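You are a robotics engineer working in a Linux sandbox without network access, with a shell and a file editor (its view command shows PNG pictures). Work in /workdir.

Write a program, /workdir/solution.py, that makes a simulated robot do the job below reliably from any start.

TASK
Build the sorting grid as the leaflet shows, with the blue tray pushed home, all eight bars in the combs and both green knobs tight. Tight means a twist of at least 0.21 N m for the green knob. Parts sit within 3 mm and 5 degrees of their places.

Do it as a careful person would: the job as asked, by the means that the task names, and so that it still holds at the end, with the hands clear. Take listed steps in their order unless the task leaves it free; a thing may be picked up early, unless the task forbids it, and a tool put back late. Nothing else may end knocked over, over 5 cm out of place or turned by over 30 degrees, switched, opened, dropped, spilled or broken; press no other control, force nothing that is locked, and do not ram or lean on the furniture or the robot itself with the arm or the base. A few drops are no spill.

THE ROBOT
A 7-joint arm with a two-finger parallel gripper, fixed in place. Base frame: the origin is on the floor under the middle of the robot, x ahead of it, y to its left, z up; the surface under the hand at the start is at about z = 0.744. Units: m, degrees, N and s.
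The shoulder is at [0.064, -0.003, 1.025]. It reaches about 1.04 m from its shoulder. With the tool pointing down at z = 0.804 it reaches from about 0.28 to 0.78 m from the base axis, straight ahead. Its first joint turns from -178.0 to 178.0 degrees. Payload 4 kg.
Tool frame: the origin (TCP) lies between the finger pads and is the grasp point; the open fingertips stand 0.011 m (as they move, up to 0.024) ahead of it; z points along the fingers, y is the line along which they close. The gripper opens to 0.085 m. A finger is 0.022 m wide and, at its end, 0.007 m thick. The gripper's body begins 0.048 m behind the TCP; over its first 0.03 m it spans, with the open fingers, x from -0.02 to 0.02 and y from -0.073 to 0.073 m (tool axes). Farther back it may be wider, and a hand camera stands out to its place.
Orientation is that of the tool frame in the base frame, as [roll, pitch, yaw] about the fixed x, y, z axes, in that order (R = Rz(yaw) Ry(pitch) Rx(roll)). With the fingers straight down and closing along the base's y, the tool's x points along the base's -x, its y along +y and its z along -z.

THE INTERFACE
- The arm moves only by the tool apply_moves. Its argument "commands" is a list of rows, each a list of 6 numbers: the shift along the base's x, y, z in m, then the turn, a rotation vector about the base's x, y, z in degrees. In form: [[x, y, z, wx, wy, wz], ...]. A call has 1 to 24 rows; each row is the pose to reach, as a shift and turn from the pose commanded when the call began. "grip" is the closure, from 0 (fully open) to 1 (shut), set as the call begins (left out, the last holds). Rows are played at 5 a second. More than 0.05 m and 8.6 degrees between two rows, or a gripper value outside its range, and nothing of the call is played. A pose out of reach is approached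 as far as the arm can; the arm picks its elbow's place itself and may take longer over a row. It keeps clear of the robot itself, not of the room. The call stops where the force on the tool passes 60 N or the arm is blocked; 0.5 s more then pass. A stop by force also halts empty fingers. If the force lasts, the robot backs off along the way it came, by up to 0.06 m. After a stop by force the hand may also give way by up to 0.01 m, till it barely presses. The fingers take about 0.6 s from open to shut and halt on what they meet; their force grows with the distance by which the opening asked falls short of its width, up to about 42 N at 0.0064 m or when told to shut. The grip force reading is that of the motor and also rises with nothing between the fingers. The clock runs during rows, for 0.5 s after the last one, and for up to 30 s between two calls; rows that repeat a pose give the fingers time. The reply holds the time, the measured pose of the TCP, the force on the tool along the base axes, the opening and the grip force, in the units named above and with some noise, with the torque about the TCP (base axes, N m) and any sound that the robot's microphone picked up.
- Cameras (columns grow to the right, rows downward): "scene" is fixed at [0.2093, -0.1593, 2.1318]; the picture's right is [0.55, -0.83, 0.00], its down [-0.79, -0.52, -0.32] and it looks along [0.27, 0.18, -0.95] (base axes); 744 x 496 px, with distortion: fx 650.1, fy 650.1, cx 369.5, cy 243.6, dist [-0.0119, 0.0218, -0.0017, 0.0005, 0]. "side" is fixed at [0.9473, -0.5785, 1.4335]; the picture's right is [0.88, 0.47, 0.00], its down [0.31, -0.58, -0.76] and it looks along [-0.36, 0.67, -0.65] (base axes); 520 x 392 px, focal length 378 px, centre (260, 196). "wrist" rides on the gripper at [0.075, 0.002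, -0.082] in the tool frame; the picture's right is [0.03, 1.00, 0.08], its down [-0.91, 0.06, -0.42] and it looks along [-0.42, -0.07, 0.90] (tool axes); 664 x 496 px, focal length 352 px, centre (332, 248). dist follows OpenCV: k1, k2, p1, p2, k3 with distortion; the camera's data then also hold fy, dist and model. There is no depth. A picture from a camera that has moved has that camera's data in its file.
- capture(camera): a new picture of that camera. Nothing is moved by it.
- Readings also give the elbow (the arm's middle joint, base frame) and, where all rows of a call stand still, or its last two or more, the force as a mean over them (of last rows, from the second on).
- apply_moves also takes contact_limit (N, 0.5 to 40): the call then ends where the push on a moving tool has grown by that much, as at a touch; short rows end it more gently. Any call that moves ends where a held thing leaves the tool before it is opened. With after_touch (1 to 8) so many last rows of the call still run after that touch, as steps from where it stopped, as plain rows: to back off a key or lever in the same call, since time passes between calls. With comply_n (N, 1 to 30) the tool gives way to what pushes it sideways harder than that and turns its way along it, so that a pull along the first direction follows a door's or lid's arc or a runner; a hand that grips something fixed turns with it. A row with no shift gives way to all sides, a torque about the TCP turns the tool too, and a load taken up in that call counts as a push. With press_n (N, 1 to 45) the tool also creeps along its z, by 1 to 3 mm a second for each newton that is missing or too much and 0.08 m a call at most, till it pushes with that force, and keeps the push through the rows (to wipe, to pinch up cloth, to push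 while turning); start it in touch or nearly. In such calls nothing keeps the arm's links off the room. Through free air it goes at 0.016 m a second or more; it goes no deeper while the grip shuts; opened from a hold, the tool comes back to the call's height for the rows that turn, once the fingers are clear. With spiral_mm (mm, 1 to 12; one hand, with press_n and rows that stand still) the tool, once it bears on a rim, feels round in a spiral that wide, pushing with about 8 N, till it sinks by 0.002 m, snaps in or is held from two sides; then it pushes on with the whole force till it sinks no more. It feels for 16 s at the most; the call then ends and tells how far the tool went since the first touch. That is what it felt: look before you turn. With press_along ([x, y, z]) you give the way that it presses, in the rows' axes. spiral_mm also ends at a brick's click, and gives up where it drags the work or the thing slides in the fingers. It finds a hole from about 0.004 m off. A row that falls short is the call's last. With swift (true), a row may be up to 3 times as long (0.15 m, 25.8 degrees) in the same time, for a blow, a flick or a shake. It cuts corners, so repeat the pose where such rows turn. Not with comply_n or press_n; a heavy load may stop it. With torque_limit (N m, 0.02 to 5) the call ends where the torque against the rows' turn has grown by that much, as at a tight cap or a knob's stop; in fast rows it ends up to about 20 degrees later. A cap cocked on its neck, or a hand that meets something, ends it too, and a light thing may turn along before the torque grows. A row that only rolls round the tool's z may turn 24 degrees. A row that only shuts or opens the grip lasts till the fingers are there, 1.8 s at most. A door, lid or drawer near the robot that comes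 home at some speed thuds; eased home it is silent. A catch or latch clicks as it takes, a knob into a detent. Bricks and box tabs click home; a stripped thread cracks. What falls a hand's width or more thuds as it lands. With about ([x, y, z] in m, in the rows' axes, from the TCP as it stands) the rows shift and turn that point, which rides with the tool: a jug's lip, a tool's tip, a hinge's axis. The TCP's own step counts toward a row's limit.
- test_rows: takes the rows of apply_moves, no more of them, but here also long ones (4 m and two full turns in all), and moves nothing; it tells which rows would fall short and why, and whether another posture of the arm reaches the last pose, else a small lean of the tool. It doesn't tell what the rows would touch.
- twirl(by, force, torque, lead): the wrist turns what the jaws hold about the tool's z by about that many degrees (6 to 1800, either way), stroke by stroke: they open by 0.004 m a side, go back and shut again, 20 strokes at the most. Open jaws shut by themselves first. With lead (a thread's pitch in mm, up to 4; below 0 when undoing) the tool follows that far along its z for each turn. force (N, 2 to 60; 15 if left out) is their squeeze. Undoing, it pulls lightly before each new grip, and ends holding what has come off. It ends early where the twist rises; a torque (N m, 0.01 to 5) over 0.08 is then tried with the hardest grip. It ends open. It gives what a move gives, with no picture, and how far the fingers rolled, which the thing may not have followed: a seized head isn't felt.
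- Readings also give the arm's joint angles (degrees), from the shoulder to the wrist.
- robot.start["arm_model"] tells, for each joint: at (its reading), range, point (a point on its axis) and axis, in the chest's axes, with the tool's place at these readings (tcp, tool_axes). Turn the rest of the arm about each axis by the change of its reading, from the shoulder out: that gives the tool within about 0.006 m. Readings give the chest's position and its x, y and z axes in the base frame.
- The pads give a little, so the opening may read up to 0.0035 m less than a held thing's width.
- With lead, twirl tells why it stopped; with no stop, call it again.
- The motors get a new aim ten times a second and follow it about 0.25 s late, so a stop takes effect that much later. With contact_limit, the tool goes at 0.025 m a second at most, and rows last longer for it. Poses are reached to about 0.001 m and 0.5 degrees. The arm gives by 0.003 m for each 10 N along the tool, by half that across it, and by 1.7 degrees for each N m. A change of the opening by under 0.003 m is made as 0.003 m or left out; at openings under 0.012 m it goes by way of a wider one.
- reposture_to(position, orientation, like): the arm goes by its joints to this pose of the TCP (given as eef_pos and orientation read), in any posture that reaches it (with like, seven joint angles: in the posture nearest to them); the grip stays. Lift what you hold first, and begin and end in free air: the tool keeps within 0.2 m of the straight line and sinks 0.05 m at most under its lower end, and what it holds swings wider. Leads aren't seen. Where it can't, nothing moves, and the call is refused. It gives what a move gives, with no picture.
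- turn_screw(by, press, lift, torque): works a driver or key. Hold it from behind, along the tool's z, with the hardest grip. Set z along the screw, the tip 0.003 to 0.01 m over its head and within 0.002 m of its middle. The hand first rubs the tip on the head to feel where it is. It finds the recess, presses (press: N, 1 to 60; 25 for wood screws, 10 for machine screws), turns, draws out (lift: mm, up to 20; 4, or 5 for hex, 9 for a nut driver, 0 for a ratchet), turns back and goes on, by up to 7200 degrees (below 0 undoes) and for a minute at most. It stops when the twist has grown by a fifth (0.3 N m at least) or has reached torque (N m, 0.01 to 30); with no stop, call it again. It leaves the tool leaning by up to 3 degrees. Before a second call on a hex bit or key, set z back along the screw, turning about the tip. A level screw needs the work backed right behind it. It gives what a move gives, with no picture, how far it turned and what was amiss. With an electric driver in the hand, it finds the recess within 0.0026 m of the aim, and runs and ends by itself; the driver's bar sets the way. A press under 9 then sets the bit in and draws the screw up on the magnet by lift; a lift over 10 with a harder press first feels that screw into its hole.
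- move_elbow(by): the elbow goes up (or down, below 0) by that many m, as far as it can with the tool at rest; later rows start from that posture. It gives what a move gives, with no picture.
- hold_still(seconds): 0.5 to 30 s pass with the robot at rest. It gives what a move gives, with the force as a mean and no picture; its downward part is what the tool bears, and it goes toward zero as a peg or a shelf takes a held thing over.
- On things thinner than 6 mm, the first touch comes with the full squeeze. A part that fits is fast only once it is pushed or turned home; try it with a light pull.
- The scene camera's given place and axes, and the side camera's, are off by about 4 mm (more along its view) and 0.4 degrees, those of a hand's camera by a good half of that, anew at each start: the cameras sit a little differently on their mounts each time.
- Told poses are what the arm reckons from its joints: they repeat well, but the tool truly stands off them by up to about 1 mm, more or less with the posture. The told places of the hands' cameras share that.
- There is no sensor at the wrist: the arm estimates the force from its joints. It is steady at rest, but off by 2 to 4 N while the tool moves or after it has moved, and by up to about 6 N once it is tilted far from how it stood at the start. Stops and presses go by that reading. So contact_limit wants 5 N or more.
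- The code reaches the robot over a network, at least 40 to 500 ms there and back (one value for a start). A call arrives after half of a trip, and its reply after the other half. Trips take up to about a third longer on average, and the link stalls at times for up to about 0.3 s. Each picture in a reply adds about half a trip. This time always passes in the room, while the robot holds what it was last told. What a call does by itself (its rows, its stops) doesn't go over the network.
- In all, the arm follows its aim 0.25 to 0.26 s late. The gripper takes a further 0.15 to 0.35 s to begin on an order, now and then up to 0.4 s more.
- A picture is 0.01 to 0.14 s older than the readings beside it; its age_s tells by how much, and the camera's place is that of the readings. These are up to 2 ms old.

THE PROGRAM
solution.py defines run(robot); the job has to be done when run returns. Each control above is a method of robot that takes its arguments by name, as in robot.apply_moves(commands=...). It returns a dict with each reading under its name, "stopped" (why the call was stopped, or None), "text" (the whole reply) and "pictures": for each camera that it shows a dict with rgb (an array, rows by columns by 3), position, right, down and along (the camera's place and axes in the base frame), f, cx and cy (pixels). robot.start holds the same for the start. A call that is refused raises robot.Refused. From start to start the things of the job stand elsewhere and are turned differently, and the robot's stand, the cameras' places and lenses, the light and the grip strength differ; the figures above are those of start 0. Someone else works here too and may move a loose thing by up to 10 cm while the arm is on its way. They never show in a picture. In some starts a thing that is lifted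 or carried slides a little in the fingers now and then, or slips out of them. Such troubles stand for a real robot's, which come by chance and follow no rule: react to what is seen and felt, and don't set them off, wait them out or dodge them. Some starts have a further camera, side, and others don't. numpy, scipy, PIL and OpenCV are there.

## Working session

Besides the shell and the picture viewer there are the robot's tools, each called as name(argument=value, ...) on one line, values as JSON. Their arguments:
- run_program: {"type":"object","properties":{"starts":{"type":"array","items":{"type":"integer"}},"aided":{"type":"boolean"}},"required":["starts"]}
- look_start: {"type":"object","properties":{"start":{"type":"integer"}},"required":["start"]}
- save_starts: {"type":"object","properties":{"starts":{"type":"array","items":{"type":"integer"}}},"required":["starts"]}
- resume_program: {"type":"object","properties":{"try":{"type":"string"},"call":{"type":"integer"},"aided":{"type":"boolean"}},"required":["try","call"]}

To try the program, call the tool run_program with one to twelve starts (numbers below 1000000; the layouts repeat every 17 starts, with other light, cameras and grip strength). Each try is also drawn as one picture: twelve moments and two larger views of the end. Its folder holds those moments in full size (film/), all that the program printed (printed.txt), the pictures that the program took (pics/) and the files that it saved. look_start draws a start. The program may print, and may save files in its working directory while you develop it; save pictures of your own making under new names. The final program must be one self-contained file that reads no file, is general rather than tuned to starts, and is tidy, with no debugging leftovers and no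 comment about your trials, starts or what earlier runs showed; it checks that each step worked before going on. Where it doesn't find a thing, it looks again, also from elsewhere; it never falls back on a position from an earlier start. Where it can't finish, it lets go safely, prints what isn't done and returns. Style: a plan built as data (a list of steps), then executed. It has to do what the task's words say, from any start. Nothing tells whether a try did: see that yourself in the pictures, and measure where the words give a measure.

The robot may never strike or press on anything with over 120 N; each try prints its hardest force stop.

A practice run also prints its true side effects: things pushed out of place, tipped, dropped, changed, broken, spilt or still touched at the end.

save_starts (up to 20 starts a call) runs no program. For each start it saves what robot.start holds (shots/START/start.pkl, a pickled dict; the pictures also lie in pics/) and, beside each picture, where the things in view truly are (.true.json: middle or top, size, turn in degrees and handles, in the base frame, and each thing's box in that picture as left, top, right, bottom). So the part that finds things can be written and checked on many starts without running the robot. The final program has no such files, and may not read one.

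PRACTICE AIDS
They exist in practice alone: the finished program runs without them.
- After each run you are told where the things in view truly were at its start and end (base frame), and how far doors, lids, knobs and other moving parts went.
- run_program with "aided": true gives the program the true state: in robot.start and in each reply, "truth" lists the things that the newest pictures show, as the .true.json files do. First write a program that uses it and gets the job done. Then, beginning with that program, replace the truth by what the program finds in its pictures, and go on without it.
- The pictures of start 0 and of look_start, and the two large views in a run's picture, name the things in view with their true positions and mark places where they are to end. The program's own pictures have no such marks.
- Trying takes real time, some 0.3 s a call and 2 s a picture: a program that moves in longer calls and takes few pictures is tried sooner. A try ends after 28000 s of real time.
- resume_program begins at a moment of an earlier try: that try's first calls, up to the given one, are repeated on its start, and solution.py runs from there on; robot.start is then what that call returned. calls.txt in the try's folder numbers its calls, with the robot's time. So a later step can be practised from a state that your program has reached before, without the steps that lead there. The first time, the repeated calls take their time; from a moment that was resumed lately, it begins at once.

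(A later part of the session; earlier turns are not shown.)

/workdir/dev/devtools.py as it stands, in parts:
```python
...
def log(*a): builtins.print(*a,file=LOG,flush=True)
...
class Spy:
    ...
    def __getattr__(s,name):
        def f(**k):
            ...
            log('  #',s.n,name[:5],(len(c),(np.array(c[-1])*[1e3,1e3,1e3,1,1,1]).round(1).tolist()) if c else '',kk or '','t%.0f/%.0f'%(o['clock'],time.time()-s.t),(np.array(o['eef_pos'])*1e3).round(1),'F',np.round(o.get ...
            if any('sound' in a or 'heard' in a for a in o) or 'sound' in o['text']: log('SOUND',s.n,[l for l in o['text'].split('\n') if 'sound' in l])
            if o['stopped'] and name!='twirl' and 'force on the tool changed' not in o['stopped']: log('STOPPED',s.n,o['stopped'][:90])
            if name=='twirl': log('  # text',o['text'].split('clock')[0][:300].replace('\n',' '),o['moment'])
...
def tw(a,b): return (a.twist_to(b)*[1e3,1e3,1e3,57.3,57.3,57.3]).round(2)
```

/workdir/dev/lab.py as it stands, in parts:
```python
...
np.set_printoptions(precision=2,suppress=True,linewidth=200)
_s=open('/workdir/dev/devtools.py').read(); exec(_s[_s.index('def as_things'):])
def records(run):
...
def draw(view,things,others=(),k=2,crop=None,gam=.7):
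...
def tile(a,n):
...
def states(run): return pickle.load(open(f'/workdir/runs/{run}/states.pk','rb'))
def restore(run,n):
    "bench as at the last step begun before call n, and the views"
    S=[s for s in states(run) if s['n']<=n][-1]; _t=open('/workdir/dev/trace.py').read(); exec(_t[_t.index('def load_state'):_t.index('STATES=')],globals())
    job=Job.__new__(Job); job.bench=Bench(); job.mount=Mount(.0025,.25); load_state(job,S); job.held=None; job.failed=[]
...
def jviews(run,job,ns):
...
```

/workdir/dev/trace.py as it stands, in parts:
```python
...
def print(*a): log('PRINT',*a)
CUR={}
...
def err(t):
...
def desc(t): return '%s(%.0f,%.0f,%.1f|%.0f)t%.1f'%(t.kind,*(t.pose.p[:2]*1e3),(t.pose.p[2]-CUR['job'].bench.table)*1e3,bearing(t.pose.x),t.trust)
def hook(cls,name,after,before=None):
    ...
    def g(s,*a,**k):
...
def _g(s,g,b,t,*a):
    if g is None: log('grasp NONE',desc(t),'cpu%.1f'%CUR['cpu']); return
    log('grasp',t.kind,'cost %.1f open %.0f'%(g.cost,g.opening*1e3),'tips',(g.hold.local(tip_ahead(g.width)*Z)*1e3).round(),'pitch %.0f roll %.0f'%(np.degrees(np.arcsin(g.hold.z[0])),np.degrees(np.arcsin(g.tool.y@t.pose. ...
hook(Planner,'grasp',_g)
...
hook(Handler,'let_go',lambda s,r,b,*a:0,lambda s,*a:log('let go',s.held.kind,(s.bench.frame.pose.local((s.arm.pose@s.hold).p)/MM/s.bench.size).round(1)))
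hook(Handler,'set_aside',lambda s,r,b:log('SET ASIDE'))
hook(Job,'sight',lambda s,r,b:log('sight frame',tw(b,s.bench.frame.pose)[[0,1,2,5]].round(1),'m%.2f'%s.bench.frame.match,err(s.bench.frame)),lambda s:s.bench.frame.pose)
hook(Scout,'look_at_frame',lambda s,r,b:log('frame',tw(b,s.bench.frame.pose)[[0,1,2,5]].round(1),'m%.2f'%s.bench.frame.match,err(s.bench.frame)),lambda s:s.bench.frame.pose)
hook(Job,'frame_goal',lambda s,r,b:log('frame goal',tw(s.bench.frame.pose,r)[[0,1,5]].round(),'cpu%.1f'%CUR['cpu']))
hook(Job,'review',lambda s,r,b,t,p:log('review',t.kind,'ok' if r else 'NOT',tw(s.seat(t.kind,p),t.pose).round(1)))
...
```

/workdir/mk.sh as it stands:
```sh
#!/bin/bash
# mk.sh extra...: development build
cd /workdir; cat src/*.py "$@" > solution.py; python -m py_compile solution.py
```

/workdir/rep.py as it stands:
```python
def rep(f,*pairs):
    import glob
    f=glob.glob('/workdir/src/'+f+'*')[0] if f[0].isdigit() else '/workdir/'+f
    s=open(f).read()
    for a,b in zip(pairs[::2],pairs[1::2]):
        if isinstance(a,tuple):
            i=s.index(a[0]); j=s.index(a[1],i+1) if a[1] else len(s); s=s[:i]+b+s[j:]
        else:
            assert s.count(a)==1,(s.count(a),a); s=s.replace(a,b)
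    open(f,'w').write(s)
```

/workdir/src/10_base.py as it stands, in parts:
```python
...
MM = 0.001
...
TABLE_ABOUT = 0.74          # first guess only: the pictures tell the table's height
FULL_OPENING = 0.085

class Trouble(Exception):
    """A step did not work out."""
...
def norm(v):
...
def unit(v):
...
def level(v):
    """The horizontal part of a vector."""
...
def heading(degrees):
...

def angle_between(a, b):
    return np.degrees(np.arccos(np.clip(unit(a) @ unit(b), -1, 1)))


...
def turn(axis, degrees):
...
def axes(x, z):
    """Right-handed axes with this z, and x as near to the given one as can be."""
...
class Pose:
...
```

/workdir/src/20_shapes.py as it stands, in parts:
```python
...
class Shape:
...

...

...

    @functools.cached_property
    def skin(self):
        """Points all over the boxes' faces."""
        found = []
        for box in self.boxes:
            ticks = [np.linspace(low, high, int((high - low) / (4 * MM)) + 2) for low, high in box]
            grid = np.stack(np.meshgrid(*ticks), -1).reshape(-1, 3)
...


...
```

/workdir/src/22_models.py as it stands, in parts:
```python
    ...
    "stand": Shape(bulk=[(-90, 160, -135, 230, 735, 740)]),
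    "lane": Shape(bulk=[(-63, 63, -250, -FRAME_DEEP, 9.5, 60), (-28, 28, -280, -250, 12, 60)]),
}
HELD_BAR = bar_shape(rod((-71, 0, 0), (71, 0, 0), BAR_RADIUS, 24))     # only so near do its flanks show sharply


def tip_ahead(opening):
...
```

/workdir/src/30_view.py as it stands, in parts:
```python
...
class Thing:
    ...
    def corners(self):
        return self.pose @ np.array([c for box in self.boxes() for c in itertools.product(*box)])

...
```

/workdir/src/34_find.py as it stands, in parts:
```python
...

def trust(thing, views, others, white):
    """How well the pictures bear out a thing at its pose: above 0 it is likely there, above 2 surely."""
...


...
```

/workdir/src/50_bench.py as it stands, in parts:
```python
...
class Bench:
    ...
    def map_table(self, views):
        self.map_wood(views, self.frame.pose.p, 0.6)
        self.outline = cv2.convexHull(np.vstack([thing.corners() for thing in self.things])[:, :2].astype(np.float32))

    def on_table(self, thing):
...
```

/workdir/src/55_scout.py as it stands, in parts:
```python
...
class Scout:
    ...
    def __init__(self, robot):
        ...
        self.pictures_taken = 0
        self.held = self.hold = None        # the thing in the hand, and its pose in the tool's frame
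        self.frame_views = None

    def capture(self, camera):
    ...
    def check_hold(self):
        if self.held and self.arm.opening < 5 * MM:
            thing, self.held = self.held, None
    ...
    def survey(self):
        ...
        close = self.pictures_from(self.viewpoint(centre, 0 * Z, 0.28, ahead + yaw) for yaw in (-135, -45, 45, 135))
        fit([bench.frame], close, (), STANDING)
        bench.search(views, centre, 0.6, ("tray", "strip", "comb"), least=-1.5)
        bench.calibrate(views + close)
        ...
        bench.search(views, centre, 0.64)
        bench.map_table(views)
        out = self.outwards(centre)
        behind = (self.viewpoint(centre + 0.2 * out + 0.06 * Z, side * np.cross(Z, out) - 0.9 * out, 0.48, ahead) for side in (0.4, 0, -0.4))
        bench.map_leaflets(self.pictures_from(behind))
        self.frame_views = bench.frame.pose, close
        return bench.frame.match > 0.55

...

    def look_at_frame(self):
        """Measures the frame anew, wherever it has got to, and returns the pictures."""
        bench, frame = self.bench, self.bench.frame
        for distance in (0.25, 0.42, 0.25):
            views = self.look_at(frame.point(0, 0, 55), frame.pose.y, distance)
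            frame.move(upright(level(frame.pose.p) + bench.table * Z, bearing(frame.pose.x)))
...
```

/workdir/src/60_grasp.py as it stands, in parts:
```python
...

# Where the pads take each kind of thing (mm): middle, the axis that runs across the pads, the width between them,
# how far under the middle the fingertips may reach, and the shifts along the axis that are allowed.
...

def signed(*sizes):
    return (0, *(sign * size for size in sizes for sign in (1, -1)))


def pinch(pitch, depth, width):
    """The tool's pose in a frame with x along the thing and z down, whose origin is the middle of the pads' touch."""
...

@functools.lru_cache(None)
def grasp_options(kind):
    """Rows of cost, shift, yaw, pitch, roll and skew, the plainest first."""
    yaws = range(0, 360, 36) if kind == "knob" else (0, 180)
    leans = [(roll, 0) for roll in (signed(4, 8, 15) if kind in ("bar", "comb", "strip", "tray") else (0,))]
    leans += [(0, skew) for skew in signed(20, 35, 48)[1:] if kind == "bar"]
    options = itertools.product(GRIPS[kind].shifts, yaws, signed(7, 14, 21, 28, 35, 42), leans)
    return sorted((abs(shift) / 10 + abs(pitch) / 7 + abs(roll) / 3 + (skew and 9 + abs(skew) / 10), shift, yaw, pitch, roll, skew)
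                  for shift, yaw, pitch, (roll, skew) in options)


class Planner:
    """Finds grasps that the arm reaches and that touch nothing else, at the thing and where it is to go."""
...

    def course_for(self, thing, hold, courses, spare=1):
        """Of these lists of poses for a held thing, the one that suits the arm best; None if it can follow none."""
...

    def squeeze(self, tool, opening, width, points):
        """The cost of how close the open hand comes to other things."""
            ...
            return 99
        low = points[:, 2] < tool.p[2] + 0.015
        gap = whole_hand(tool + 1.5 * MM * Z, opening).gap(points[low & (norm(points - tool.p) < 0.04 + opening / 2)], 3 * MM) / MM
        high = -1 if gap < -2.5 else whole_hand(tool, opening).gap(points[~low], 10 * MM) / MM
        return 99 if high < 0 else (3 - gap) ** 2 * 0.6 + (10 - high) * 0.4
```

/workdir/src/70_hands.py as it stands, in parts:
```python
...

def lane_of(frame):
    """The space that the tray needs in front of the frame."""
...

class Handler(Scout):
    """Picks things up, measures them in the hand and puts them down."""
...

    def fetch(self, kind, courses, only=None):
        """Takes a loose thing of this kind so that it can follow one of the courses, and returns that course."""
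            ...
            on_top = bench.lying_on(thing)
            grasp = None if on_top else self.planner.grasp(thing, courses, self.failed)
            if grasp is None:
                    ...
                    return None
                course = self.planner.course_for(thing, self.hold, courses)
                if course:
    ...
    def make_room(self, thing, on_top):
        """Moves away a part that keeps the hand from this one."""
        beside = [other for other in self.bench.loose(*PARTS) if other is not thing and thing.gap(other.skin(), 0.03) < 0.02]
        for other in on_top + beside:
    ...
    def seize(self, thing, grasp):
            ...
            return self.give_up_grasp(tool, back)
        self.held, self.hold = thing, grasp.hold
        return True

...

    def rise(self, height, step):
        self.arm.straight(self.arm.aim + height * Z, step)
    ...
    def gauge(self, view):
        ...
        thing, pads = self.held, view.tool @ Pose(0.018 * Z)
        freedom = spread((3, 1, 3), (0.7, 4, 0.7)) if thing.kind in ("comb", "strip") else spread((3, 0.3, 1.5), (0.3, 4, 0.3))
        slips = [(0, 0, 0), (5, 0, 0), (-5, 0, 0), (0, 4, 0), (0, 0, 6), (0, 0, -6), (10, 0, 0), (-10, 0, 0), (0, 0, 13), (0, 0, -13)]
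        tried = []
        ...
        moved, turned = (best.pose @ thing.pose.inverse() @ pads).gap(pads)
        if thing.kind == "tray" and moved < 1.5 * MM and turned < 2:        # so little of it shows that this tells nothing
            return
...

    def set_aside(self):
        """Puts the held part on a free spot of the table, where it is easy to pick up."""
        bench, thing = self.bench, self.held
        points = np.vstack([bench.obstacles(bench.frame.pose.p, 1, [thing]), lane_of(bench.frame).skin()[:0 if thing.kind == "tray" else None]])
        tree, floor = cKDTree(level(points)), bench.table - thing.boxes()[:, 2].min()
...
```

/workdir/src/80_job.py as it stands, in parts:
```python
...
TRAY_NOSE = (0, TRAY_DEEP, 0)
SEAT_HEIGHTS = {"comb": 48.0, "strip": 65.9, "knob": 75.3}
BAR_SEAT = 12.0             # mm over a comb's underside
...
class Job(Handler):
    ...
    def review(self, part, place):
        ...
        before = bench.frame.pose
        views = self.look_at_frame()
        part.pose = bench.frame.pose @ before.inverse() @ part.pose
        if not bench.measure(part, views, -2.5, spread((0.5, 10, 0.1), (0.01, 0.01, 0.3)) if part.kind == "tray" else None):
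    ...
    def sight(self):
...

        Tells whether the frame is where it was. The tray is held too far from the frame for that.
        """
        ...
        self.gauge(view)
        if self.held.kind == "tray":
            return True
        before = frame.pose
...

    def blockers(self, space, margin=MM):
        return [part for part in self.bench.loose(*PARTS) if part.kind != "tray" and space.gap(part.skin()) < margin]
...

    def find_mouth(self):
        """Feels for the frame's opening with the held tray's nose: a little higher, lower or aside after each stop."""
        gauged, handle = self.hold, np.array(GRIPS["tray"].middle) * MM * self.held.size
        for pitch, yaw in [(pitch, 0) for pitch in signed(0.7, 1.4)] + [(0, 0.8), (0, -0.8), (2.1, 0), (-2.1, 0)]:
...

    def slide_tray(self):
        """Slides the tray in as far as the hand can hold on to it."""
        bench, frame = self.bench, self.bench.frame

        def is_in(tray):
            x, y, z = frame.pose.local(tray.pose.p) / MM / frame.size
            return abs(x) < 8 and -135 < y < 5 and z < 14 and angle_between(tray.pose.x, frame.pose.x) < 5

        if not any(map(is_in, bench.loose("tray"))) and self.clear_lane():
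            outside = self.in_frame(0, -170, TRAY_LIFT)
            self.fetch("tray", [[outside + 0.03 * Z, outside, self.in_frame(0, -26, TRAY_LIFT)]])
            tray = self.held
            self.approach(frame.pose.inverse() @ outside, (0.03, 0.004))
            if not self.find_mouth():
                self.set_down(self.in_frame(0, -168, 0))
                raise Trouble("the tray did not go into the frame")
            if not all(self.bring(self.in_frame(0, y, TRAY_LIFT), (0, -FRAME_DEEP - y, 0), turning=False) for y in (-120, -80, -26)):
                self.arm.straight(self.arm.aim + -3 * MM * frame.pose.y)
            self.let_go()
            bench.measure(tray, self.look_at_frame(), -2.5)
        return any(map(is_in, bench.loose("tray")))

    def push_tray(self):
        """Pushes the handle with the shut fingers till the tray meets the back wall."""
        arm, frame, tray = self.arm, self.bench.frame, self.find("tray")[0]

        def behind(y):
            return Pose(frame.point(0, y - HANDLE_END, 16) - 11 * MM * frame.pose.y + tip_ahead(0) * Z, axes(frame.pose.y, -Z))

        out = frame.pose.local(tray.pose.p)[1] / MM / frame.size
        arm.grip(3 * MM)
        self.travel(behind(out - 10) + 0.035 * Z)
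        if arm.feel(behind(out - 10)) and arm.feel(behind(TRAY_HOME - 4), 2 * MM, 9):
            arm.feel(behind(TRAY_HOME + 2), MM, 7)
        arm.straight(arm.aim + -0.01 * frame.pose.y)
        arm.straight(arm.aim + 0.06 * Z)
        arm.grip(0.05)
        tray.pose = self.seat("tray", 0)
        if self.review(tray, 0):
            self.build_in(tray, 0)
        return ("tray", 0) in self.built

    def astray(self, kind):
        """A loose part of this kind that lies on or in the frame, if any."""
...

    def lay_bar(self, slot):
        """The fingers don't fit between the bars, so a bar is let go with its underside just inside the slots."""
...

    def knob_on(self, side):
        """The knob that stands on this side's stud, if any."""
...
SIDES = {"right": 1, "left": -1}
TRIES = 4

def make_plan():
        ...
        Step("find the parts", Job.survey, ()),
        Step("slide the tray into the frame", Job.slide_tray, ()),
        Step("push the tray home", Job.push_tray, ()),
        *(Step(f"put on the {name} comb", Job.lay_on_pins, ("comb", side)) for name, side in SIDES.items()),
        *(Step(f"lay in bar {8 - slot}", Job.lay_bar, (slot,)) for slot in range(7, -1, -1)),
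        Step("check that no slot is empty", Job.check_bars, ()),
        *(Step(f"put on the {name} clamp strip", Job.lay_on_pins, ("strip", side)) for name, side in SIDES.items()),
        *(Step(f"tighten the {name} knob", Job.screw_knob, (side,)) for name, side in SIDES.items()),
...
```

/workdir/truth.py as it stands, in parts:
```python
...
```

View /workdir/v/b.png

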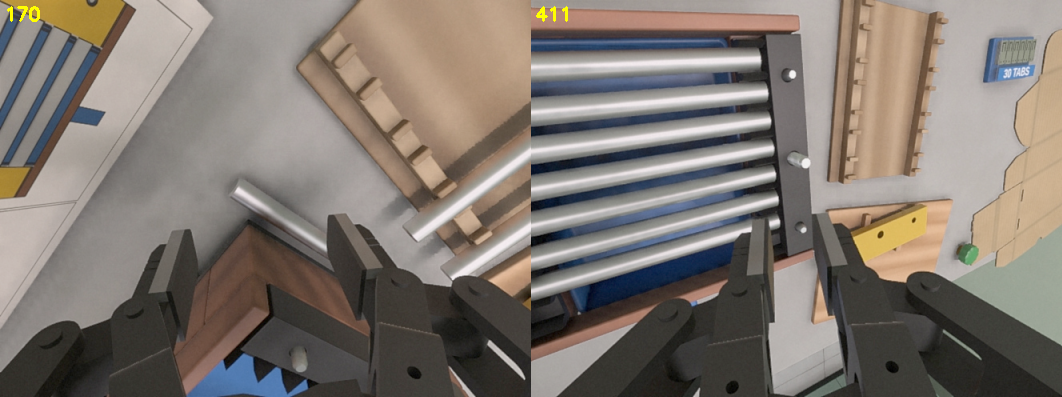

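```bash
cd /workdir && cat > dev/t6.py <<'E'
exec(open('/workdir/dev/lab.py').read())
run='018_start1'; job=restore(run,482); b=job.bench; V=jviews(run,job,[482,484])
fit([b.frame],V,b.things,STANDING,(6,3,1.5,1))
seat=job.seat('knob',1); out=[]
for lift in (0,7,-7):
  for yaw in (0,12,24):
    k=Thing('knob',seat@upright(0*Z,yaw)+lift*MM*Z,b.size); k=best_fit(k,[k.pose],V,b.things,b.table); out.append(k)
    print(lift,yaw,tw(seat,k.pose),'%.2f'%k.match,'%.1f'%trust(k,V,b.things,b.white))
ims=[]
for v in V:
    c=v.project(seat.p+.015*Z); print(v.pose.p-seat.p,c); ims.append(draw(v,[out[0]],b.things,3,(max(c[0]-60,0),max(c[1]-60,0),120,120)))
cv2.imwrite('v/a.png',tile(ims,2))
E
python dev/t6.py; grep -A70 'right knob' runs/018_start1/log.txt | grep -A1 twirl | cut -c1-250 | head -12
```

```text
0 0 [-0.  0.  0.  0. -0. -0.] 0.00 -9.0
0 12 [-0. -0.  0. -0. -0. 12.] 0.00 -9.0
0 24 [ 0.  0. -0. -0. -0. 24.] 0.00 -9.0
7 0 [ 0.  0.  7.  0. -0. -0.] 0.00 -9.0
7 12 [ 0.  0.  7. -0. -0. 12.] 0.00 -9.0
7 24 [ 0.  0.  7. -0. -0. 24.] 0.00 -9.0
-7 0 [ 0.42 -1.28 -6.81  0.    0.   -0.  ] 0.16 -9.0
-7 12 [-3.53  1.84 -6.51 -0.   -0.    6.72] 0.20 -7.8
-7 24 [ 0.08  1.81 -6.97 -0.   -0.   23.97] 0.19 -7.9
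[-0.1  -0.04  0.21] [349.81 -51.55]
[-0.02  0.07  0.23] [390.93 -41.88]
  # 474 twirl  {'by': 360, 'force': 15, 'torque': 0.32, 'lead': 1.25} t838/792 [608.9 288.  863.2] F [0.1 0.9 1. ] w47.7 [ 26  51  -5  61   4  68 -17]  {'fingers rolled': 360.0, 'strokes': 4}
  # text  [-0.11, 0.0, 0.03]
--
  # 477 twirl  {'by': 720, 'force': 15, 'torque': 0.32, 'lead': 1.25} t900/895 [609.4 288.  858.2] F [0.6 1.5 2.4] w47.1 [ 26  51  -3  62   3  66 -16]  {'fingers rolled': 720.0, 'strokes': 6}
  # text  [-0.07, 0.09, 0.11]
--
  # 479 twirl  {'by': 720, 'force': 15, 'torque': 0.32, 'lead': 1.25} t944/974 [609.7 287.5 857. ] F [0.9 0.6 2.8] w47.1 [ 31  51   7  62  -6  66 -55] the twist at the wrist rose to the torque asked for {'fingers rolled': 456.0, 'strokes': 5}
  # text  [-0.09, 0.06, 0.04]
```

View /workdir/v/a.png

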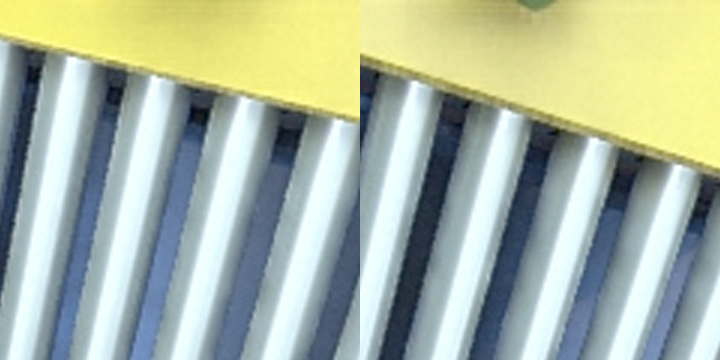

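```bash
cd /workdir && cat > dev/t7.py <<'E'
exec(open('/workdir/dev/lab.py').read())
import os
def walled(frame, end, views, white):
    found=[]
    for view,(y,facing) in itertools.product(views,((WALL_INSIDE-1,-end),(FRAME_DEEP+1,end))):
        points=np.array([frame.point(x,end*y,z) for x in range(-40,41,10) for z in (22,34)])
        if facing*frame.pose.y@unit(view.pose.p-points.mean(0))>0.25 and view.sees(points,[frame],0.0).any():
            found.append(colour_at("wood",points,[view],[frame],white))
    return np.mean(found),len(found)
for i in range(17):
    run=[r.split('/')[-1] for r in sorted(glob.glob('/workdir/runs/01[678]_start%d'%i)) if os.path.exists(r+'/states.pk')][-1]
    S=states(run)[0]; job=restore(run,S['n']); b=job.bench; f=b.frame
    V=[v for v in jviews(run,job,range(3,S['n'])) if v.tool][:-3]
    print(i,'open %.2f %d'%walled(f,-1,V,b.white),'back %.2f %d'%walled(f,1,V,b.white),'close: %.2f %d'%walled(f,-1,V[-4:],b.white),'%.2f %d'%walled(f,1,V[-4:],b.white))
E
python dev/t7.py 2>&1 | grep -v Warn
```

```text
  return _methods._mean(a, axis=axis, dtype=dtype,
  ret = ret.dtype.type(ret / rcount)
0 open 0.00 8 back 1.00 4 close: 0.00 2 1.00 1
1 open 0.01 6 back 1.00 3 close: 0.00 2 1.00 1
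2 open 0.00 5 back 1.00 6 close: 0.00 2 1.00 1
3 open 0.00 5 back 1.00 3 close: 0.00 2 1.00 1
4 open 0.00 3 back 1.00 4 close: 0.00 1 1.00 2
5 open 0.00 5 back 1.00 4 close: 0.00 2 1.00 1
6 open 0.00 9 back 1.00 5 close: 0.00 3 1.00 2
7 open 0.00 4 back 1.00 3 close: 0.00 3 nan 0
8 open 0.00 2 back 1.00 5 close: 0.00 1 1.00 3
9 open 0.00 5 back 1.00 3 close: 0.00 2 1.00 2
10 open 0.00 7 back 1.00 2 close: 0.00 2 1.00 1
11 open 0.00 6 back 1.00 3 close: 0.00 2 1.00 1
12 open 0.00 5 back 1.00 6 close: 0.00 2 1.00 3
13 open 0.00 4 back 1.00 7 close: 0.00 2 1.00 2
14 open 1.00 6 back 0.00 5 close: 1.00 1 0.00 2
15 open 0.00 3 back 1.00 7 close: 0.00 1 1.00 2
16 open 0.00 4 back 1.00 4 close: 0.00 1 1.00 2
```

```bash
cd /workdir && mkdir -p old && cp -r src old/src4 && cat > /tmp/e1.py <<'E'
import sys; sys.path.insert(0,'/workdir')
from rep import rep
rep('22','''    "lane": Shape(bulk=[(-63, 63, -250, -FRAME_DEEP, 9.5, 60), (-28, 28, -280, -250, 12, 60)]),
''','''    "lane": Shape(bulk=[(-63, 63, -250, -FRAME_DEEP, 9.5, 60), (-28, 28, -280, -250, 12, 60)]),
    "doorstep": Shape(bulk=[(-12, 12, -113, -FRAME_DEEP, 11, 45), (-12, 12, -105, -FRAME_DEEP, 3, 11)]),
    "inside": Shape(bulk=[(-FRAME_WIDE, FRAME_WIDE, -WALL_INSIDE, WALL_INSIDE, BLOCK_TOP, 100),
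                          (-BLOCK_INSIDE, BLOCK_INSIDE, -FRAME_DEEP, WALL_INSIDE, FLOOR_TOP, BLOCK_TOP)]),
''')
rep('20','''    @functools.cached_property
    def skin''','''    @functools.cached_property
    def corners(self):
        return np.array([corner for box in self.boxes for corner in itertools.product(*box)])

    @functools.cached_property
    def skin''')
rep('30','''        return self.pose @ np.array([c for box in self.boxes() for c in itertools.product(*box)])''','''        return self.pose @ (self.shape.corners * self.size)''')
rep('10','''def angle_between(''','''def signed(*sizes):
    return (0, *(sign * size for size in sizes for sign in (1, -1)))


def angle_between(''')
rep('34','''def trust(thing''','''def walled(frame, end, views, white):
    """How much wood shows across one end of the frame (1: its back, -1: its opening)."""
    found = []
    for view, (y, facing) in itertools.product(views, ((WALL_INSIDE - 1, -end), (FRAME_DEEP + 1, end))):
        points = np.array([frame.point(x, end * y, z) for x in range(-40, 41, 10) for z in (22, 34)])
        if facing * frame.pose.y @ unit(view.pose.p - points.mean(0)) > 0.25 and view.sees(points, [frame], 0.0).any():
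            found.append(colour_at("wood", points, [view], [frame], white))
    return np.mean(found) if found else 0.5


def trust(thing''')
rep('50','''        self.outline = cv2.convexHull(np.vstack([thing.corners() for thing in self.things])[:, :2].astype(np.float32))
''','''        standing = self.obstacles(self.frame.pose.p, 0.25, self.fixtures[:1], wood=False)
        points = np.vstack([standing[standing[:, 2] < self.table + 0.01], *(thing.corners() for thing in self.things)])
        self.outline = cv2.convexHull(points[:, :2].astype(np.float32))
''')
rep('55','''        fit([bench.frame], close, (), STANDING)
''','''        if walled(bench.frame, -1, views + close, bench.white) > walled(bench.frame, 1, views + close, bench.white):
            bench.frame.pose @= upright(0 * Z, 180)
        fit([bench.frame], close, (), STANDING)
''','''        bench.map_table(views)
''','','''        self.frame_views = bench.frame.pose, close
''','''        bench.map_table(views)
        self.frame_views = bench.frame.pose, close
''','''    def look_at_frame(self):
        """Measures the frame anew, wherever it has got to, and returns the pictures."""''','''    def look_at_frame(self, side=0):
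        """Measures the frame anew, wherever it has got to, and returns the pictures. They may favour one side."""''',
'''            views = self.look_at(frame.point(0, 0, 55), frame.pose.y, distance)''','''            views = self.look_at(frame.point(60 * side, 0, 55 + 20 * abs(side)), frame.pose.y, distance)''',
'''        self.held = self.hold = None        # the thing in the hand, and its pose in the tool's frame
''','''        self.held = self.hold = None        # the thing in the hand, and its pose in the tool's frame
        self.held_width = 0.0
''','''self.arm.opening < 5 * MM:''','''self.arm.opening < min(5 * MM, 0.4 * self.held_width):''')
rep('60',('# Where the pads','def pinch('),'''def stations(y, z, *shifts):
    return tuple((x, y, z) for x in signed(*shifts))


# How the pads take a thing, in its own axes: the places for their middle, the width between them and how far under
# that middle the fingertips may reach (mm); and the tool's yaws, its rolls and its skews (degrees).
Grip = collections.namedtuple("Grip", "places width depths yaws rolls skews", defaults=((0, 180), signed(4, 8, 15), ()))
GRIPS = {
    "tray": Grip(stations(-92, 22), 15.5, (12, 3), (90, -90)),
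    "comb": Grip(stations(7.6, 10, 17, 34, 50), 37, (8, 1)),
    "strip": Grip(stations(7.5, 6, 17, 34, 50), 37, (4, 2)),
    "knob": Grip(stations(0, 15), 30.5, (7, 2), range(0, 360, 36), (0,)),
    "bar": Grip(stations(0, 0, 10, 20, 32, 45, 60), 11.7, (4.3, 3.3, 2.4), skews=signed(20, 35, 48)[1:]),
}
SIDE_WALL = Grip(stations(44, 32, TRAY_WIDE - 1.25)[1:], 2.5, (4.5,), (90, -90), signed(4, 8))
# swivel: closing the fingers only turns the thing, for a better grasp afterwards.
Grasp = collections.namedtuple("Grasp", "tool hold opening width swivel cost")
TOO_COSTLY = 26


''',('@functools.lru_cache(None)','class Planner'),'''@functools.lru_cache(None)
def grasp_options(grip):
    """Rows of cost, place, yaw, pitch, roll and skew, the plainest first."""
    leans = [(roll, 0) for roll in grip.rolls] + [(0, skew) for skew in grip.skews]
    options = itertools.product(grip.places, grip.yaws, signed(7, 14, 21, 28, 35, 42), leans)
    return sorted(((abs(place[0]) - grip.places[0][0]) / 10 + abs(pitch) / 7 + abs(roll) / 3 + (skew and 9 + abs(skew) / 10),
                   place, yaw, pitch, roll, skew) for place, yaw, pitch, (roll, skew) in options)


''',('    def course_for','    def squeeze'),'''    def course_for(self, thing, hold, opening, courses, spare=1):
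        """Of these lists of poses for a held thing, the one that suits the arm best; None if it can follow none."""
        points, found = self.bench.obstacles(courses[0][-1].p, 0.3, [thing], wood=False), []
        for course in courses:
            tools = [pose @ hold.inverse() for pose in course]
            postures = [self.arm.posture(tool, spare) for tool in tools]
            if any(joints is None for joints in postures) or thing.kind == "knob" and angle_between(hold.z, -Z) > 4:
                continue
            spins = np.array(postures)[:, 6]
            if np.abs(np.diff(spins)).max() < 120 and all(whole_hand(tool, opening).gap(points) > -MM for tool in tools):
                found.append((np.abs(spins).max() + np.ptp(spins) + 30 * angle_between(course[-1].z, Z), course))
        return min(found, key=lambda pair: pair[0], default=(0, None))[1]

    def grasp(self, thing, courses, avoid=(), grip=None):
        """The best grasp, if there is a fair one. avoid lists tool poses that have failed."""
        grip, scale, best, least = grip or GRIPS[thing.kind], MM * thing.size, None, TOO_COSTLY
        points, width = self.bench.obstacles(thing.middle(), 0.3, [thing]), grip.width * scale
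        if thing.kind == "strip":
            points = points[(np.abs((points - thing.middle()) @ thing.pose.R)[:, :2] > np.array([74, 21]) * scale).any(1)]

        def touch(place, yaw):
            return Pose(np.array(place) * scale, axes(heading(yaw), -Z))

        @functools.lru_cache(None)
        def swivel_cost(place, yaw, skew):
            poses = (thing.pose.turned(Z, -skew * share, touch(place, yaw).p) + 2 * MM * Z for share in (0.5, 1))
            return sum(9 * ramp(thing.at(pose).gap(points), MM, -2 * MM) for pose in poses)

        @functools.lru_cache(None)
        def onward_cost(place, yaw, pitch):
            return self.onward_cost(thing, (touch(place, yaw) @ pinch(pitch, grip.depths[0] * scale, width)).inverse(), width, courses)

        for plain, place, yaw, pitch, roll, skew in grasp_options(grip):
            if plain >= least:
                break
            plain += skew and swivel_cost(place, yaw, skew)
            lined_up = thing.pose @ touch(place, yaw) @ Pose(R=turn(Z, skew) @ turn(X, roll))
            across = (width + 22 * MM * abs(heading(skew)[1])) / heading(skew)[0]
            for rank, depth in enumerate(grip.depths):
                pads = pinch(pitch, depth * scale, width)
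                tool, cost = lined_up @ pads, plain + 1.5 * rank
                joints = self.arm.posture(tool) if cost < least else None
                if joints is None or self.arm.posture(tool + 0.04 * Z) is None:
                    break
                squeeze, opening = min((self.squeeze(tool, across + spare, width, points) + extra, across + spare)
                                       for spare, extra in ((14 * MM, 0), (7 * MM, 0.8)))
                cost += squeeze + abs(joints[6]) / 180 + 4 * sum(norm(tool.p - other.p) < 0.012 and tool.gap(other)[1] < 25 for other in avoid)
                if cost < least and not skew:
                    cost += onward_cost(place, yaw, pitch)
                if cost < least:
                    best, least = Grasp(tool, (touch(place, yaw) @ pads).inverse(), opening, width, bool(skew), cost), cost
        return best

    def onward_cost(self, thing, hold, opening, courses):
        """High if the thing would have to be put down and taken anew; lowest if the camera ends facing outwards."""
        if not courses:
            return 0
        course = self.course_for(thing, hold, opening, courses, 3)
        if course is None:
            return 10
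        return abs(self.arm.posture(course[-1] @ hold.inverse())[6]) / (60 if thing.kind == "tray" else 200)

    def shove(self, thing):
        """A pose for the shut fingers and a shift that slide a long part lengthwise to where it can be taken, if any."""
        points, start = self.bench.obstacles(thing.middle(), 0.45, [thing]), thing.pose
        for distance, end in itertools.product((0.04, 0.07, 0.1), (1, -1)):
            way = end * unit(level(start.x))
            slid = [thing.at(start + (share * distance * way + MM * Z)) for share in (0, 0.5, 1)]
            gaps = [stage.gap(points, MM) for stage in slid]
            if min(gaps) < gaps[0] - 1.5 * MM or not self.bench.on_table(slid[-1]):
                continue
            tool = self.shoving_pose(thing, distance * way, points)
            thing.pose = start + distance * way
            grasp = tool and self.grasp(thing, None)
            thing.pose = start
            if grasp and not grasp.swivel:
                return tool, (distance + 0.007) * way
        return None

    def shoving_pose(self, thing, shift, points):
        behind = Pose(thing.middle() - (thing.boxes()[:, 0].max() + 0.018) * unit(shift), axes(shift, -Z))
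        for roll, pitch, aside in itertools.product(signed(12, 24), signed(20), signed(4, 7)):
            tool = behind @ Pose(aside * MM * Y, turn(X, roll) @ turn(Y, pitch)) @ Pose(-tip_ahead(0) * Z)
            tool += (thing.corners()[:, 2].min() + 2 * MM - whole_hand(tool, SHUT).corners()[:, 2].min()) * Z
            stages = [tool + share * shift for share in np.linspace(0, 1, 5)]
            if all(self.arm.posture(pose + 0.04 * Z) is not None and self.squeeze(pose, SHUT, SHUT, points) < 5 for pose in stages):
                return tool
        return None

''','''        low = points[:, 2] < tool.p[2] + 0.015
        gap = whole_hand(tool + 1.5 * MM * Z, opening).gap(points[low & (norm(points - tool.p) < 0.04 + opening / 2)], 3 * MM) / MM
''','''        low, reach = points[:, 2] < tool.p[2] + 0.015, 0.04 + opening / 2
        near = points[low & (np.abs(points[:, 0] - tool.p[0]) < reach) & (np.abs(points[:, 1] - tool.p[1]) < reach)]
        gap = whole_hand(tool + 1.5 * MM * Z, opening).gap(near, 3 * MM) / MM
''')
rep('10','FULL_OPENING = 0.085','FULL_OPENING, SHUT = 0.085, 0.003')
rep('70',('def lane_of','class Handler'),'',
'''    def fetch(self, kind, courses, only=None):''','''    def fetch(self, kind, courses, only=None, grip=None):''',
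'''None if on_top else self.planner.grasp(thing, courses, self.failed)''','''None if on_top else self.planner.grasp(thing, courses, self.failed, grip)''',
'''course_for(thing, self.hold, courses)''','''course_for(thing, self.hold, grasp.width, courses)''',
'''        """Moves away a part that keeps the hand from this one."""
''','''        """Shoves a part to where the hand gets at it, or moves away one that keeps the hand from it."""
        shove = not on_top and thing.kind in ("bar", "comb", "strip") and self.planner.shove(thing)
        if shove:
            thing.pose += self.push(*shove, 9) - 0.007 * unit(shove[1])
            return None
''',
'''        self.held, self.hold = thing, grasp.hold
''','''        self.held, self.hold, self.held_width = thing, grasp.hold, grasp.width
''',
'''    def rise(self''','''    def push(self, start, shift, limit):
        """Pushes with the shut fingers from a pose, up to this shift or force, and tells how far they got."""
        arm = self.arm
        arm.grip(SHUT)
        self.travel(start + 0.045 * Z)
        if arm.feel(start):
            arm.feel(start + shift, 1.5 * MM, limit)
        gone = level(arm.pose.p - start.p)
        arm.straight(arm.aim + -0.006 * unit(shift) * (norm(gone) > 0.004))
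        arm.straight(arm.aim + 0.06 * Z, 0.02)
        arm.grip(0.05)
        return gone

    def rise(self''',
'''        freedom = spread((3, 1, 3), (0.7, 4, 0.7)) if thing.kind in ("comb", "strip") else spread((3, 0.3, 1.5), (0.3, 4, 0.3))
''','''        by_handle = thing.kind == "tray" and self.held_width > 0.01
        freedom = spread((3, 0.3, 1.5), (0.3, 4, 0.3)) if by_handle or thing.kind in ("bar", "knob") else spread((3, 1, 3), (0.7, 4, 0.7))
''','''        if thing.kind == "tray" and moved < 1.5 * MM and turned < 2:        # so little of it shows that this tells nothing''','''        if by_handle and moved < 1.5 * MM and turned < 2:       # so little of the tray shows that this tells nothing''',
'''    def set_aside(self):''','''    def set_aside(self, *kept_free):''',
'''lane_of(bench.frame).skin()[:0 if thing.kind == "tray" else None]])''','''*(space.skin() for space in kept_free)])''')
rep('80','''SEAT_HEIGHTS =''','''# The tray's way in from above: its tilt (degrees) and where its front lower edge is (y and z in the frame's axes).
TIP_IN = ((24, -30.5, 72), (24, -30.5, 56), (24, -30.5, 25), (24, -58, 11.5), (24, -67.7, 9), (21, -70.8, 8.5),
          (17, -74.2, 8.3), (13, -76.9, 8.3), (8.5, -79.1, 8.3))
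SEAT_HEIGHTS =''',
'''        views = self.look_at_frame()
        part.pose''','''        views = self.look_at_frame(place if part.kind in SEAT_HEIGHTS else 0)
        part.pose''',
'''The tray is held too far from the frame for that.''','''From outside the frame, it is taken to be.''',
'''        if self.held.kind == "tray":
            return True''','''        if norm(level(view.tool.p - frame.pose.p)) > 0.2:
            return True''',
('    def blockers','    def find_mouth'),'''    def space(self, kind):
        return Thing(kind, self.bench.frame.pose, self.bench.size)

    def clear(self, *spaces):
        """Puts aside the loose parts that lie in these spaces."""
        for _ in range(6):
            in_way = [part for part in self.bench.loose(*PARTS[1:]) if any(space.gap(part.skin()) < MM for space in spaces)]
            if not in_way:
                return
            self.fetch(in_way[0].kind, None, in_way[0])
            self.set_aside(*spaces)
        raise Trouble("parts are still in the way")

    def tray_is_in(self):
        frame = self.bench.frame
        for tray in self.bench.of_kind("tray"):
            x, y, z = frame.pose.local(tray.pose.p) / MM / frame.size
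            return abs(x) < 8 and -135 < y < 5 and z < 12 and angle_between(tray.pose.x, frame.pose.x) < 5
        return False

    def insert_tray(self):
        """Slides the tray in from the front where there is room for that; else tips it in from above."""
        bench, frame = self.bench, self.bench.frame
        self.find("tray")
        if not self.tray_is_in():
            fixed = bench.obstacles(frame.pose.p, 0.4, [frame, *bench.loose(*PARTS)], wood=False)
            roomy = self.space("lane").gap(fixed) > 0 and norm(level(frame.point(0, -260, 0) - self.arm.shoulder)) > 0.16
            tray = self.slide_tray() if roomy and angle_between(frame.pose.y, self.outwards(frame.pose.p)) < 60 else self.tip_tray()
            views = self.look_at_frame()
            if not bench.measure(tray, views, -2.5):
                self.search_frame("tray", views)
        return self.tray_is_in()

    def tip_tray(self):
        """Holds the tray by a side wall and leads its handle out under the rail, till its back clears the back wall."""
        arm, frame = self.arm, self.bench.frame
        scale = MM * frame.size
        course = [Pose((0, y * scale, z * scale), turn(X, tilt)) @ Pose(TRAY_DEEP * scale * Y) for tilt, y, z in TIP_IN]

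        def lead(poses):
            arrived = arm.follow(through([arm.aim, *(frame.pose @ pose @ self.hold.inverse() for pose in poses)], 3 * MM, 1), contact_limit=11)
            self.check_hold()
            return arrived

        self.clear(self.space("doorstep"), self.space("inside"))
        self.fetch("tray", [[frame.pose @ pose for pose in course]], grip=SIDE_WALL)
        tray = self.held
        for aside, back in zip(signed(1.2, 2.4), (0, 1, 1, -1, 2)):
            way = [pose + MM * (aside * X - back * Y) for pose in course]
            self.approach(way[1], (0.016, 0))
            hold = self.hold
            if lead(way[2:3]) and self.sight() and hold.gap(self.hold)[1] < 3:
                lead(way[2:])
                tilt = angle_between((arm.pose @ self.hold).z, Z)
                if tilt < 14:
                    self.let_go()
                    tray.pose = self.seat("tray", 0)
                    return tray
                reached = np.argmin([norm((frame.pose @ pose).p - (arm.pose @ self.hold).p) for pose in way])
                lead(way[reached:1:-1])
            lead(way[:1])
        raise Trouble("the tray did not go into the frame")

''',
'''np.array(GRIPS["tray"].middle)''','''np.array(GRIPS["tray"].places[0])''',
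('    def slide_tray','    def astray'),'''    def slide_tray(self):
        """Slides the tray in as far as the hand can hold on to it."""
        frame, outside = self.bench.frame, self.in_frame(0, -170, TRAY_LIFT)
        goal = frame.pose.inverse() @ outside
        self.clear(self.space("lane"), self.space("inside"))
        self.fetch("tray", [[outside + 0.03 * Z, outside, self.in_frame(0, -26, TRAY_LIFT)]])
        tray = self.held
        self.approach(goal, (0.03, 0.004))
        if not self.find_mouth():
            self.set_down(self.in_frame(0, -168, 0))
            raise Trouble("the tray did not go into the frame")
        if not all(self.bring(self.in_frame(0, y, TRAY_LIFT), (0, -FRAME_DEEP - y, 0), turning=False) for y in (-120, -80, -26)):
            self.arm.straight(self.arm.aim + -3 * MM * frame.pose.y)
        self.let_go()
        return tray

    def within_reach(self, frame, spare):
        """Whether the hand can come straight down on the studs and turn there, even if they were so much farther off."""
        tall = np.vstack([thing.skin() for thing in self.bench.fixtures])
        for stud in (frame.point(side * PIN_ROW, 0, SEAT_HEIGHTS["knob"]) + 0.03 * Z for side in (1, -1)):
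            out = self.outwards(stud)
            tools = [Pose(stud + spare * out, axes(turn(Z, yaw) @ out, -Z)) for yaw in signed(40)]
            if self.arm.posture(tools[0] + 0.04 * Z, 3) is None or any(whole_hand(tool, 0.05).gap(tall) < 5 * MM for tool in tools):
                return False
        return True

    def draw_frame(self):
        """Pulls the frame nearer by the inside of its near wall, if it stands too far off to work on."""
        frame = self.bench.frame
        if not self.within_reach(frame, 0.008):
            walls = [frame.point(x, 0, 32) for x in signed(TRAY_WIDE - 2.5)[1:]] + [frame.point(0, y, 51) for y in signed(WALL_INSIDE)[1:]]
            wall = min(walls, key=lambda point: unit(level(point - frame.pose.p)) @ self.outwards(frame.pose.p))
            way = unit(level(wall - frame.pose.p))
            distance = next((d for d in np.arange(0.01, 0.08, 0.01) if self.within_reach(frame.at(frame.pose + d * way), 0.022)), 0.08)
            self.clear(frame.at(frame.pose + (distance + 0.02) * way))
            self.push(self.pushing_pose(wall, way), (distance + 0.012) * way, 38)
            frame.move(frame.pose + distance * way)
            for tray in self.bench.loose("tray"):
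                tray.pose += distance * way
            views = self.look_at_frame()
            for tray in self.bench.loose("tray"):
                self.bench.measure(tray, views, -2.5)
        return self.within_reach(frame, 0.008)

    def pushing_pose(self, point, way):
        """The shut fingers, straight down, with their tips 8 mm short of a point that they are to push this way."""
        facing = way if way @ self.outwards(point) > 0 else -way
        return Pose(point - 0.019 * way + tip_ahead(0) * Z, axes(facing, -Z))

    def push_tray(self):
        """Pushes the tray till it meets the back wall: by its handle if that faces the robot, else from within."""
        frame = self.bench.frame
        if not self.insert_tray():
            return False
        tray = self.find("tray")[0]
        out = frame.pose.local(tray.pose.p)[1] / MM / frame.size
        y, z = (-HANDLE_END, 16) if angle_between(frame.pose.y, self.outwards(frame.pose.p)) < 45 or out < -40 else (TRAY_DEEP - 2.5, 33)
        self.push(self.pushing_pose(frame.point(0, out + y, z), frame.pose.y), (0.01 + (TRAY_HOME - out) * MM * frame.size) * frame.pose.y, 9)
        tray.pose = self.seat("tray", 0)
        if self.review(tray, 0):
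            self.build_in(tray, 0)
        return ("tray", 0) in self.built

''',
('    def lay_bar','    def knob_on'),'''    def empty_slots(self):
        self.count_bars()
        return [slot for slot in range(8) if ("bar", slot) not in self.built]

    def lay_bar(self, number):
        """The fingers don't fit between the bars, so a bar is let go with its underside just inside the slots."""
        frame, empty = self.bench.frame, self.empty_slots()
        if len(empty) > 8 - number:
            slot = max(empty) if frame.pose.y @ self.outwards(frame.pose.p) > 0 else min(empty)
            release, before = self.seat("bar", slot) + 9.5 * MM * frame.size * Z, frame.pose
            poses = [release @ Pose(R=turn(Z, yaw) @ turn(X, roll)) for yaw in (0, 180) for roll in signed(8)]
            course = self.fetch("bar", [[pose + 0.03 * Z, pose] for pose in poses], self.astray("bar"))
            bar, goal = self.held, before.inverse() @ course[-1]
            self.approach(goal, (0.012,))
            self.bring(frame.pose @ goal + 0.006 * Z, turning=False)
            self.bring(frame.pose @ goal, step=1.5 * MM, turning=False)
            self.let_go(6 * MM)
            bar.pose = self.seat("bar", slot)
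            self.review(bar, slot)
        return len(self.empty_slots()) <= 8 - number

''','TRIES = 4','TRIES = 6',
'''        Step("slide the tray into the frame", Job.slide_tray, ()),
''','''        Step("put the tray into the frame", Job.insert_tray, ()),
        Step("have the frame within reach", Job.draw_frame, ()),
''',
'''        *(Step(f"lay in bar {8 - slot}", Job.lay_bar, (slot,)) for slot in range(7, -1, -1)),
        Step("check that no slot is empty", Job.check_bars, ()),
''','''        *(Step(f"lay in bar {number}", Job.lay_bar, (number,)) for number in range(1, 9)),
''')
rep('dev/trace.py',"s.onward_cost(t,g.hold,a[0])","s.onward_cost(t,g.hold,g.width,a[0])",
"hook(Job,'frame_goal',lambda s,r,b:log('frame goal',tw(s.bench.frame.pose,r)[[0,1,5]].round(),'cpu%.1f'%CUR['cpu']))",
"hook(Planner,'shove',lambda s,r,b,t:log('SHOVE',desc(t),r and r[1]*1e3,'cpu%.1f'%CUR['cpu']))\nhook(Handler,'push',lambda s,r,b,p,d,l:log('push',(d*1e3).round(1),'gone',(r*1e3).round(1)))",
"lambda s,r,b:log('SET ASIDE')","lambda s,r,b,*a:log('SET ASIDE')",
"hook(Scout,'look_at_frame',lambda s,r,b:","hook(Scout,'look_at_frame',lambda s,r,b,*a:","err(s.bench.frame)),lambda s:s.bench.frame.pose)\nhook(Planner","err(s.bench.frame)),lambda s,*a:s.bench.frame.pose)\nhook(Planner")
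rep('dev/devtools.py',"[l for l in o['text'].split('\\n') if 'sound' in l])","[(a,b) for a,b in o.items() if 'sound' in a or 'heard' in a])")
E
python /tmp/e1.py && sed -i 's/SWIVEL|/SWIVEL|SHOVE|/' sm.sh && echo 'STOP="right comb"' > dev/stop.py && ./mk.sh dev/devtools.py dev/trace.py dev/stop.py && cat > dev/t8.py <<'E'
exec(open('/workdir/dev/lab.py').read())
import os
for i in (4,6,7,8,9,12,13,15,16):
    run=[r.split('/')[-1] for r in sorted(glob.glob('/workdir/runs/01[678]_start%d'%i)) if os.path.exists(r+'/states.pk')][-1]
    S=states(run)[0]; job=restore(run,S['n']); b=job.bench; f=b.frame; scale=MM*f.size
    course = [f.pose@Pose((0, y * scale, z * scale), turn(X, tilt)) @ Pose(TRAY_DEEP * scale * Y) for tilt, y, z in TIP_IN]
    t=b.of_kind('tray')[0]; g=job.planner.grasp(t,[course],(),SIDE_WALL)
    print(i,g and ('%.1f'%g.cost,(g.hold.local(tip_ahead(g.width)*Z)*1e3).round(),'pitch %.0f'%np.degrees(np.arcsin(g.hold.z[0])),job.arm.posture(course[0]@g.hold.inverse())),job.within_reach(f,.008))
job=restore('018_start10',420); t0=time.time(); bar=job.bench.loose('bar')[0]; print(job.planner.grasp(bar,None),time.time()-t0); s=job.planner.shove(bar); print(s and (s[0].z,s[1]),time.time()-t0,job.bench.frame.pose.local(bar.pose.p))
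E
python dev/t8.py
```

```text
4 ('1.5', array([60., 46., 29.]), 'pitch 0', array([ 32.98,  55.23,   0.  ,  46.74,   6.52, 101.14,  15.85])) True
6 ('1.8', array([55., 42., 26.]), 'pitch 0', array([-26.83,  26.42,  -0.  , 105.89,  33.3 ,  41.04, -86.58])) True
7 ('0.7', array([-53.,  41.,  25.]), 'pitch 0', array([42.67, 46.74, -0.  , 67.97,  1.97, 41.34, -4.4 ])) True
8 ('0.5', array([54., 42., 26.]), 'pitch 0', array([74.2 , 49.94, -0.  , 62.49,  0.43, 91.57,  0.99])) True
9 ('0.9', array([-57.,  44.,  27.]), 'pitch 0', array([ 32.21,  39.9 ,  -0.  ,  82.05, -18.54,  38.23,  41.57])) True
12 ('1.4', array([-57.,  44.,  28.]), 'pitch 0', array([ 15.92,  48.72,  -0.  ,  62.47, -21.2 ,  81.39, -56.03])) False
13 ('1.4', array([61., 47., 29.]), 'pitch 0', array([-17.52,  49.34,  -0.  ,  59.32, -20.68,  84.35, -55.35])) True
15 ('1.8', array([61., 46., 31.]), 'pitch 7', array([43.38, 54.34, -0.  , 46.17,  2.85, 96.25,  9.64])) True
16 ('0.6', array([55., 42., 26.]), 'pitch 0', array([-15.99,  41.57,  -0.  ,  78.96,   4.24,  83.14,   9.  ])) True
None 18.965293645858765
None 19.36861538887024 [0.11 0.01 0.01]
```

```bash
cd /workdir && cat > dev/t8.py <<'E'
exec(open('/workdir/dev/lab.py').read())
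job=restore('018_start10',420); t0=time.time(); thing=job.bench.loose('bar')[0]; self=job.planner; b=job.bench
standing = b.obstacles(b.frame.pose.p, 0.25, b.fixtures[:1], wood=False)
points = np.vstack([standing[standing[:, 2] < b.table + 0.01], *(t.corners() for t in b.things)]); b.outline = cv2.convexHull(points[:, :2].astype(np.float32))
points, start = self.bench.obstacles(thing.middle(), 0.45, [thing]), thing.pose
print(tw(b.frame.pose,start),b.size)
for distance, end in itertools.product((0.04, 0.07, 0.1), (1, -1)):
    way = end * unit(level(start.x))
    slid = [thing.at(start + (share * distance * way + MM * Z)) for share in (0, 0.5, 1)]
    gaps = [stage.gap(points, MM) for stage in slid]
    tool = self.shoving_pose(thing, distance * way, points)
    print(distance,end,np.array(gaps)*1e3,b.on_table(slid[-1]),tool and tool.z)
print([(t.kind,(b.frame.pose.local(t.middle())*1e3).round()) for t in b.things if t.kind in('rack','strip')])
w=b.frame.pose.local(b.wood)*1e3; w=w[(w[:,0]>90)&(w[:,0]<135)]; print(len(w),w[np.argsort(w[:,1])][::len(w)//12,:2].round())
E
python dev/t8.py
```

```text
[106.67   5.02   5.42   0.    -0.    90.14] 1.0377155949699743
0.04 1 [0.18 0.17 0.17] True [-0.26  0.31 -0.91]
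0.04 -1 [0.18 0.23 0.28] True None
0.07 1 [0.18 0.17 0.17] True [-0.26  0.31 -0.91]
0.07 -1 [0.18 0.27 0.34] True None
0.1 1 [ 0.18  0.17 -3.5 ] False [-0.26  0.31 -0.91]
0.1 -1 [0.18 0.3  0.42] True None
[('strip', array([ 212., -126.,   20.])), ('strip', array([-235., -145.,   20.])), ('rack', array([230.,  23.,  14.])), ('rack', array([-236.,   34.,   14.]))]
38 [[ 132. -224.]
 [ 134. -216.]
 [ 133. -204.]
 [ 134. -126.]
 [  93.  195.]
 [  95.  209.]
 [  94.  215.]
 [  93.  220.]
 [  93.  226.]
 [  92.  231.]
 [  95.  323.]
 [  95.  328.]
 [  97.  331.]]
```

```bash
cd /workdir && python - <<'E'
from rep import rep
rep('60','''        for roll, pitch, aside in itertools.product(signed(12, 24), signed(20), signed(4, 7)):
            tool = behind @ Pose(aside * MM * Y, turn(X, roll) @ turn(Y, pitch)) @''','''        for roll, pitch, aside, yaw in itertools.product(signed(12, 24), signed(20), signed(4, 7), (0, 180)):
            tool = behind @ Pose(aside * MM * Y, turn(X, roll) @ turn(Y, pitch) @ turn(Z, yaw)) @''')
rep('dev/t8.py',"tool and tool.z)","tool and start.R.T@tool.z)\n    if tool:\n        thing.pose=start+distance*way; g=self.grasp(thing,None); thing.pose=start; print('   ',g and (g.cost,g.swivel,g.hold.p),time.time()-t0)")
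E
python dev/t8.py | head -12
```

```text
[106.67   5.02   5.42   0.    -0.    90.14] 1.0377155949699743
0.04 1 [0.18 0.17 0.17] True [ 0.    0.41 -0.91]
    (np.float64(9.348603786303912), False, array([ 0.06, -0.  ,  0.02])) 7.239229917526245
0.04 -1 [0.18 0.23 0.28] True None
0.07 1 [0.18 0.17 0.17] True [-0.    0.41 -0.91]
    (np.float64(6.174963913062199), False, array([ 0.03, -0.  ,  0.02])) 9.070679664611816
0.07 -1 [0.18 0.27 0.34] True None
0.1 1 [ 0.18  0.17 -3.5 ] False [ 0.    0.41 -0.91]
    (np.float64(4.53404666364349), False, array([ 0.02, -0.  ,  0.02])) 10.176517486572266
0.1 -1 [0.18 0.3  0.42] True None
[('strip', array([ 212., -126.,   20.])), ('strip', array([-235., -145.,   20.])), ('rack', array([230.,  23.,  14.])), ('rack', array([-236.,   34.,   14.]))]
38 [[ 132. -224.]
```

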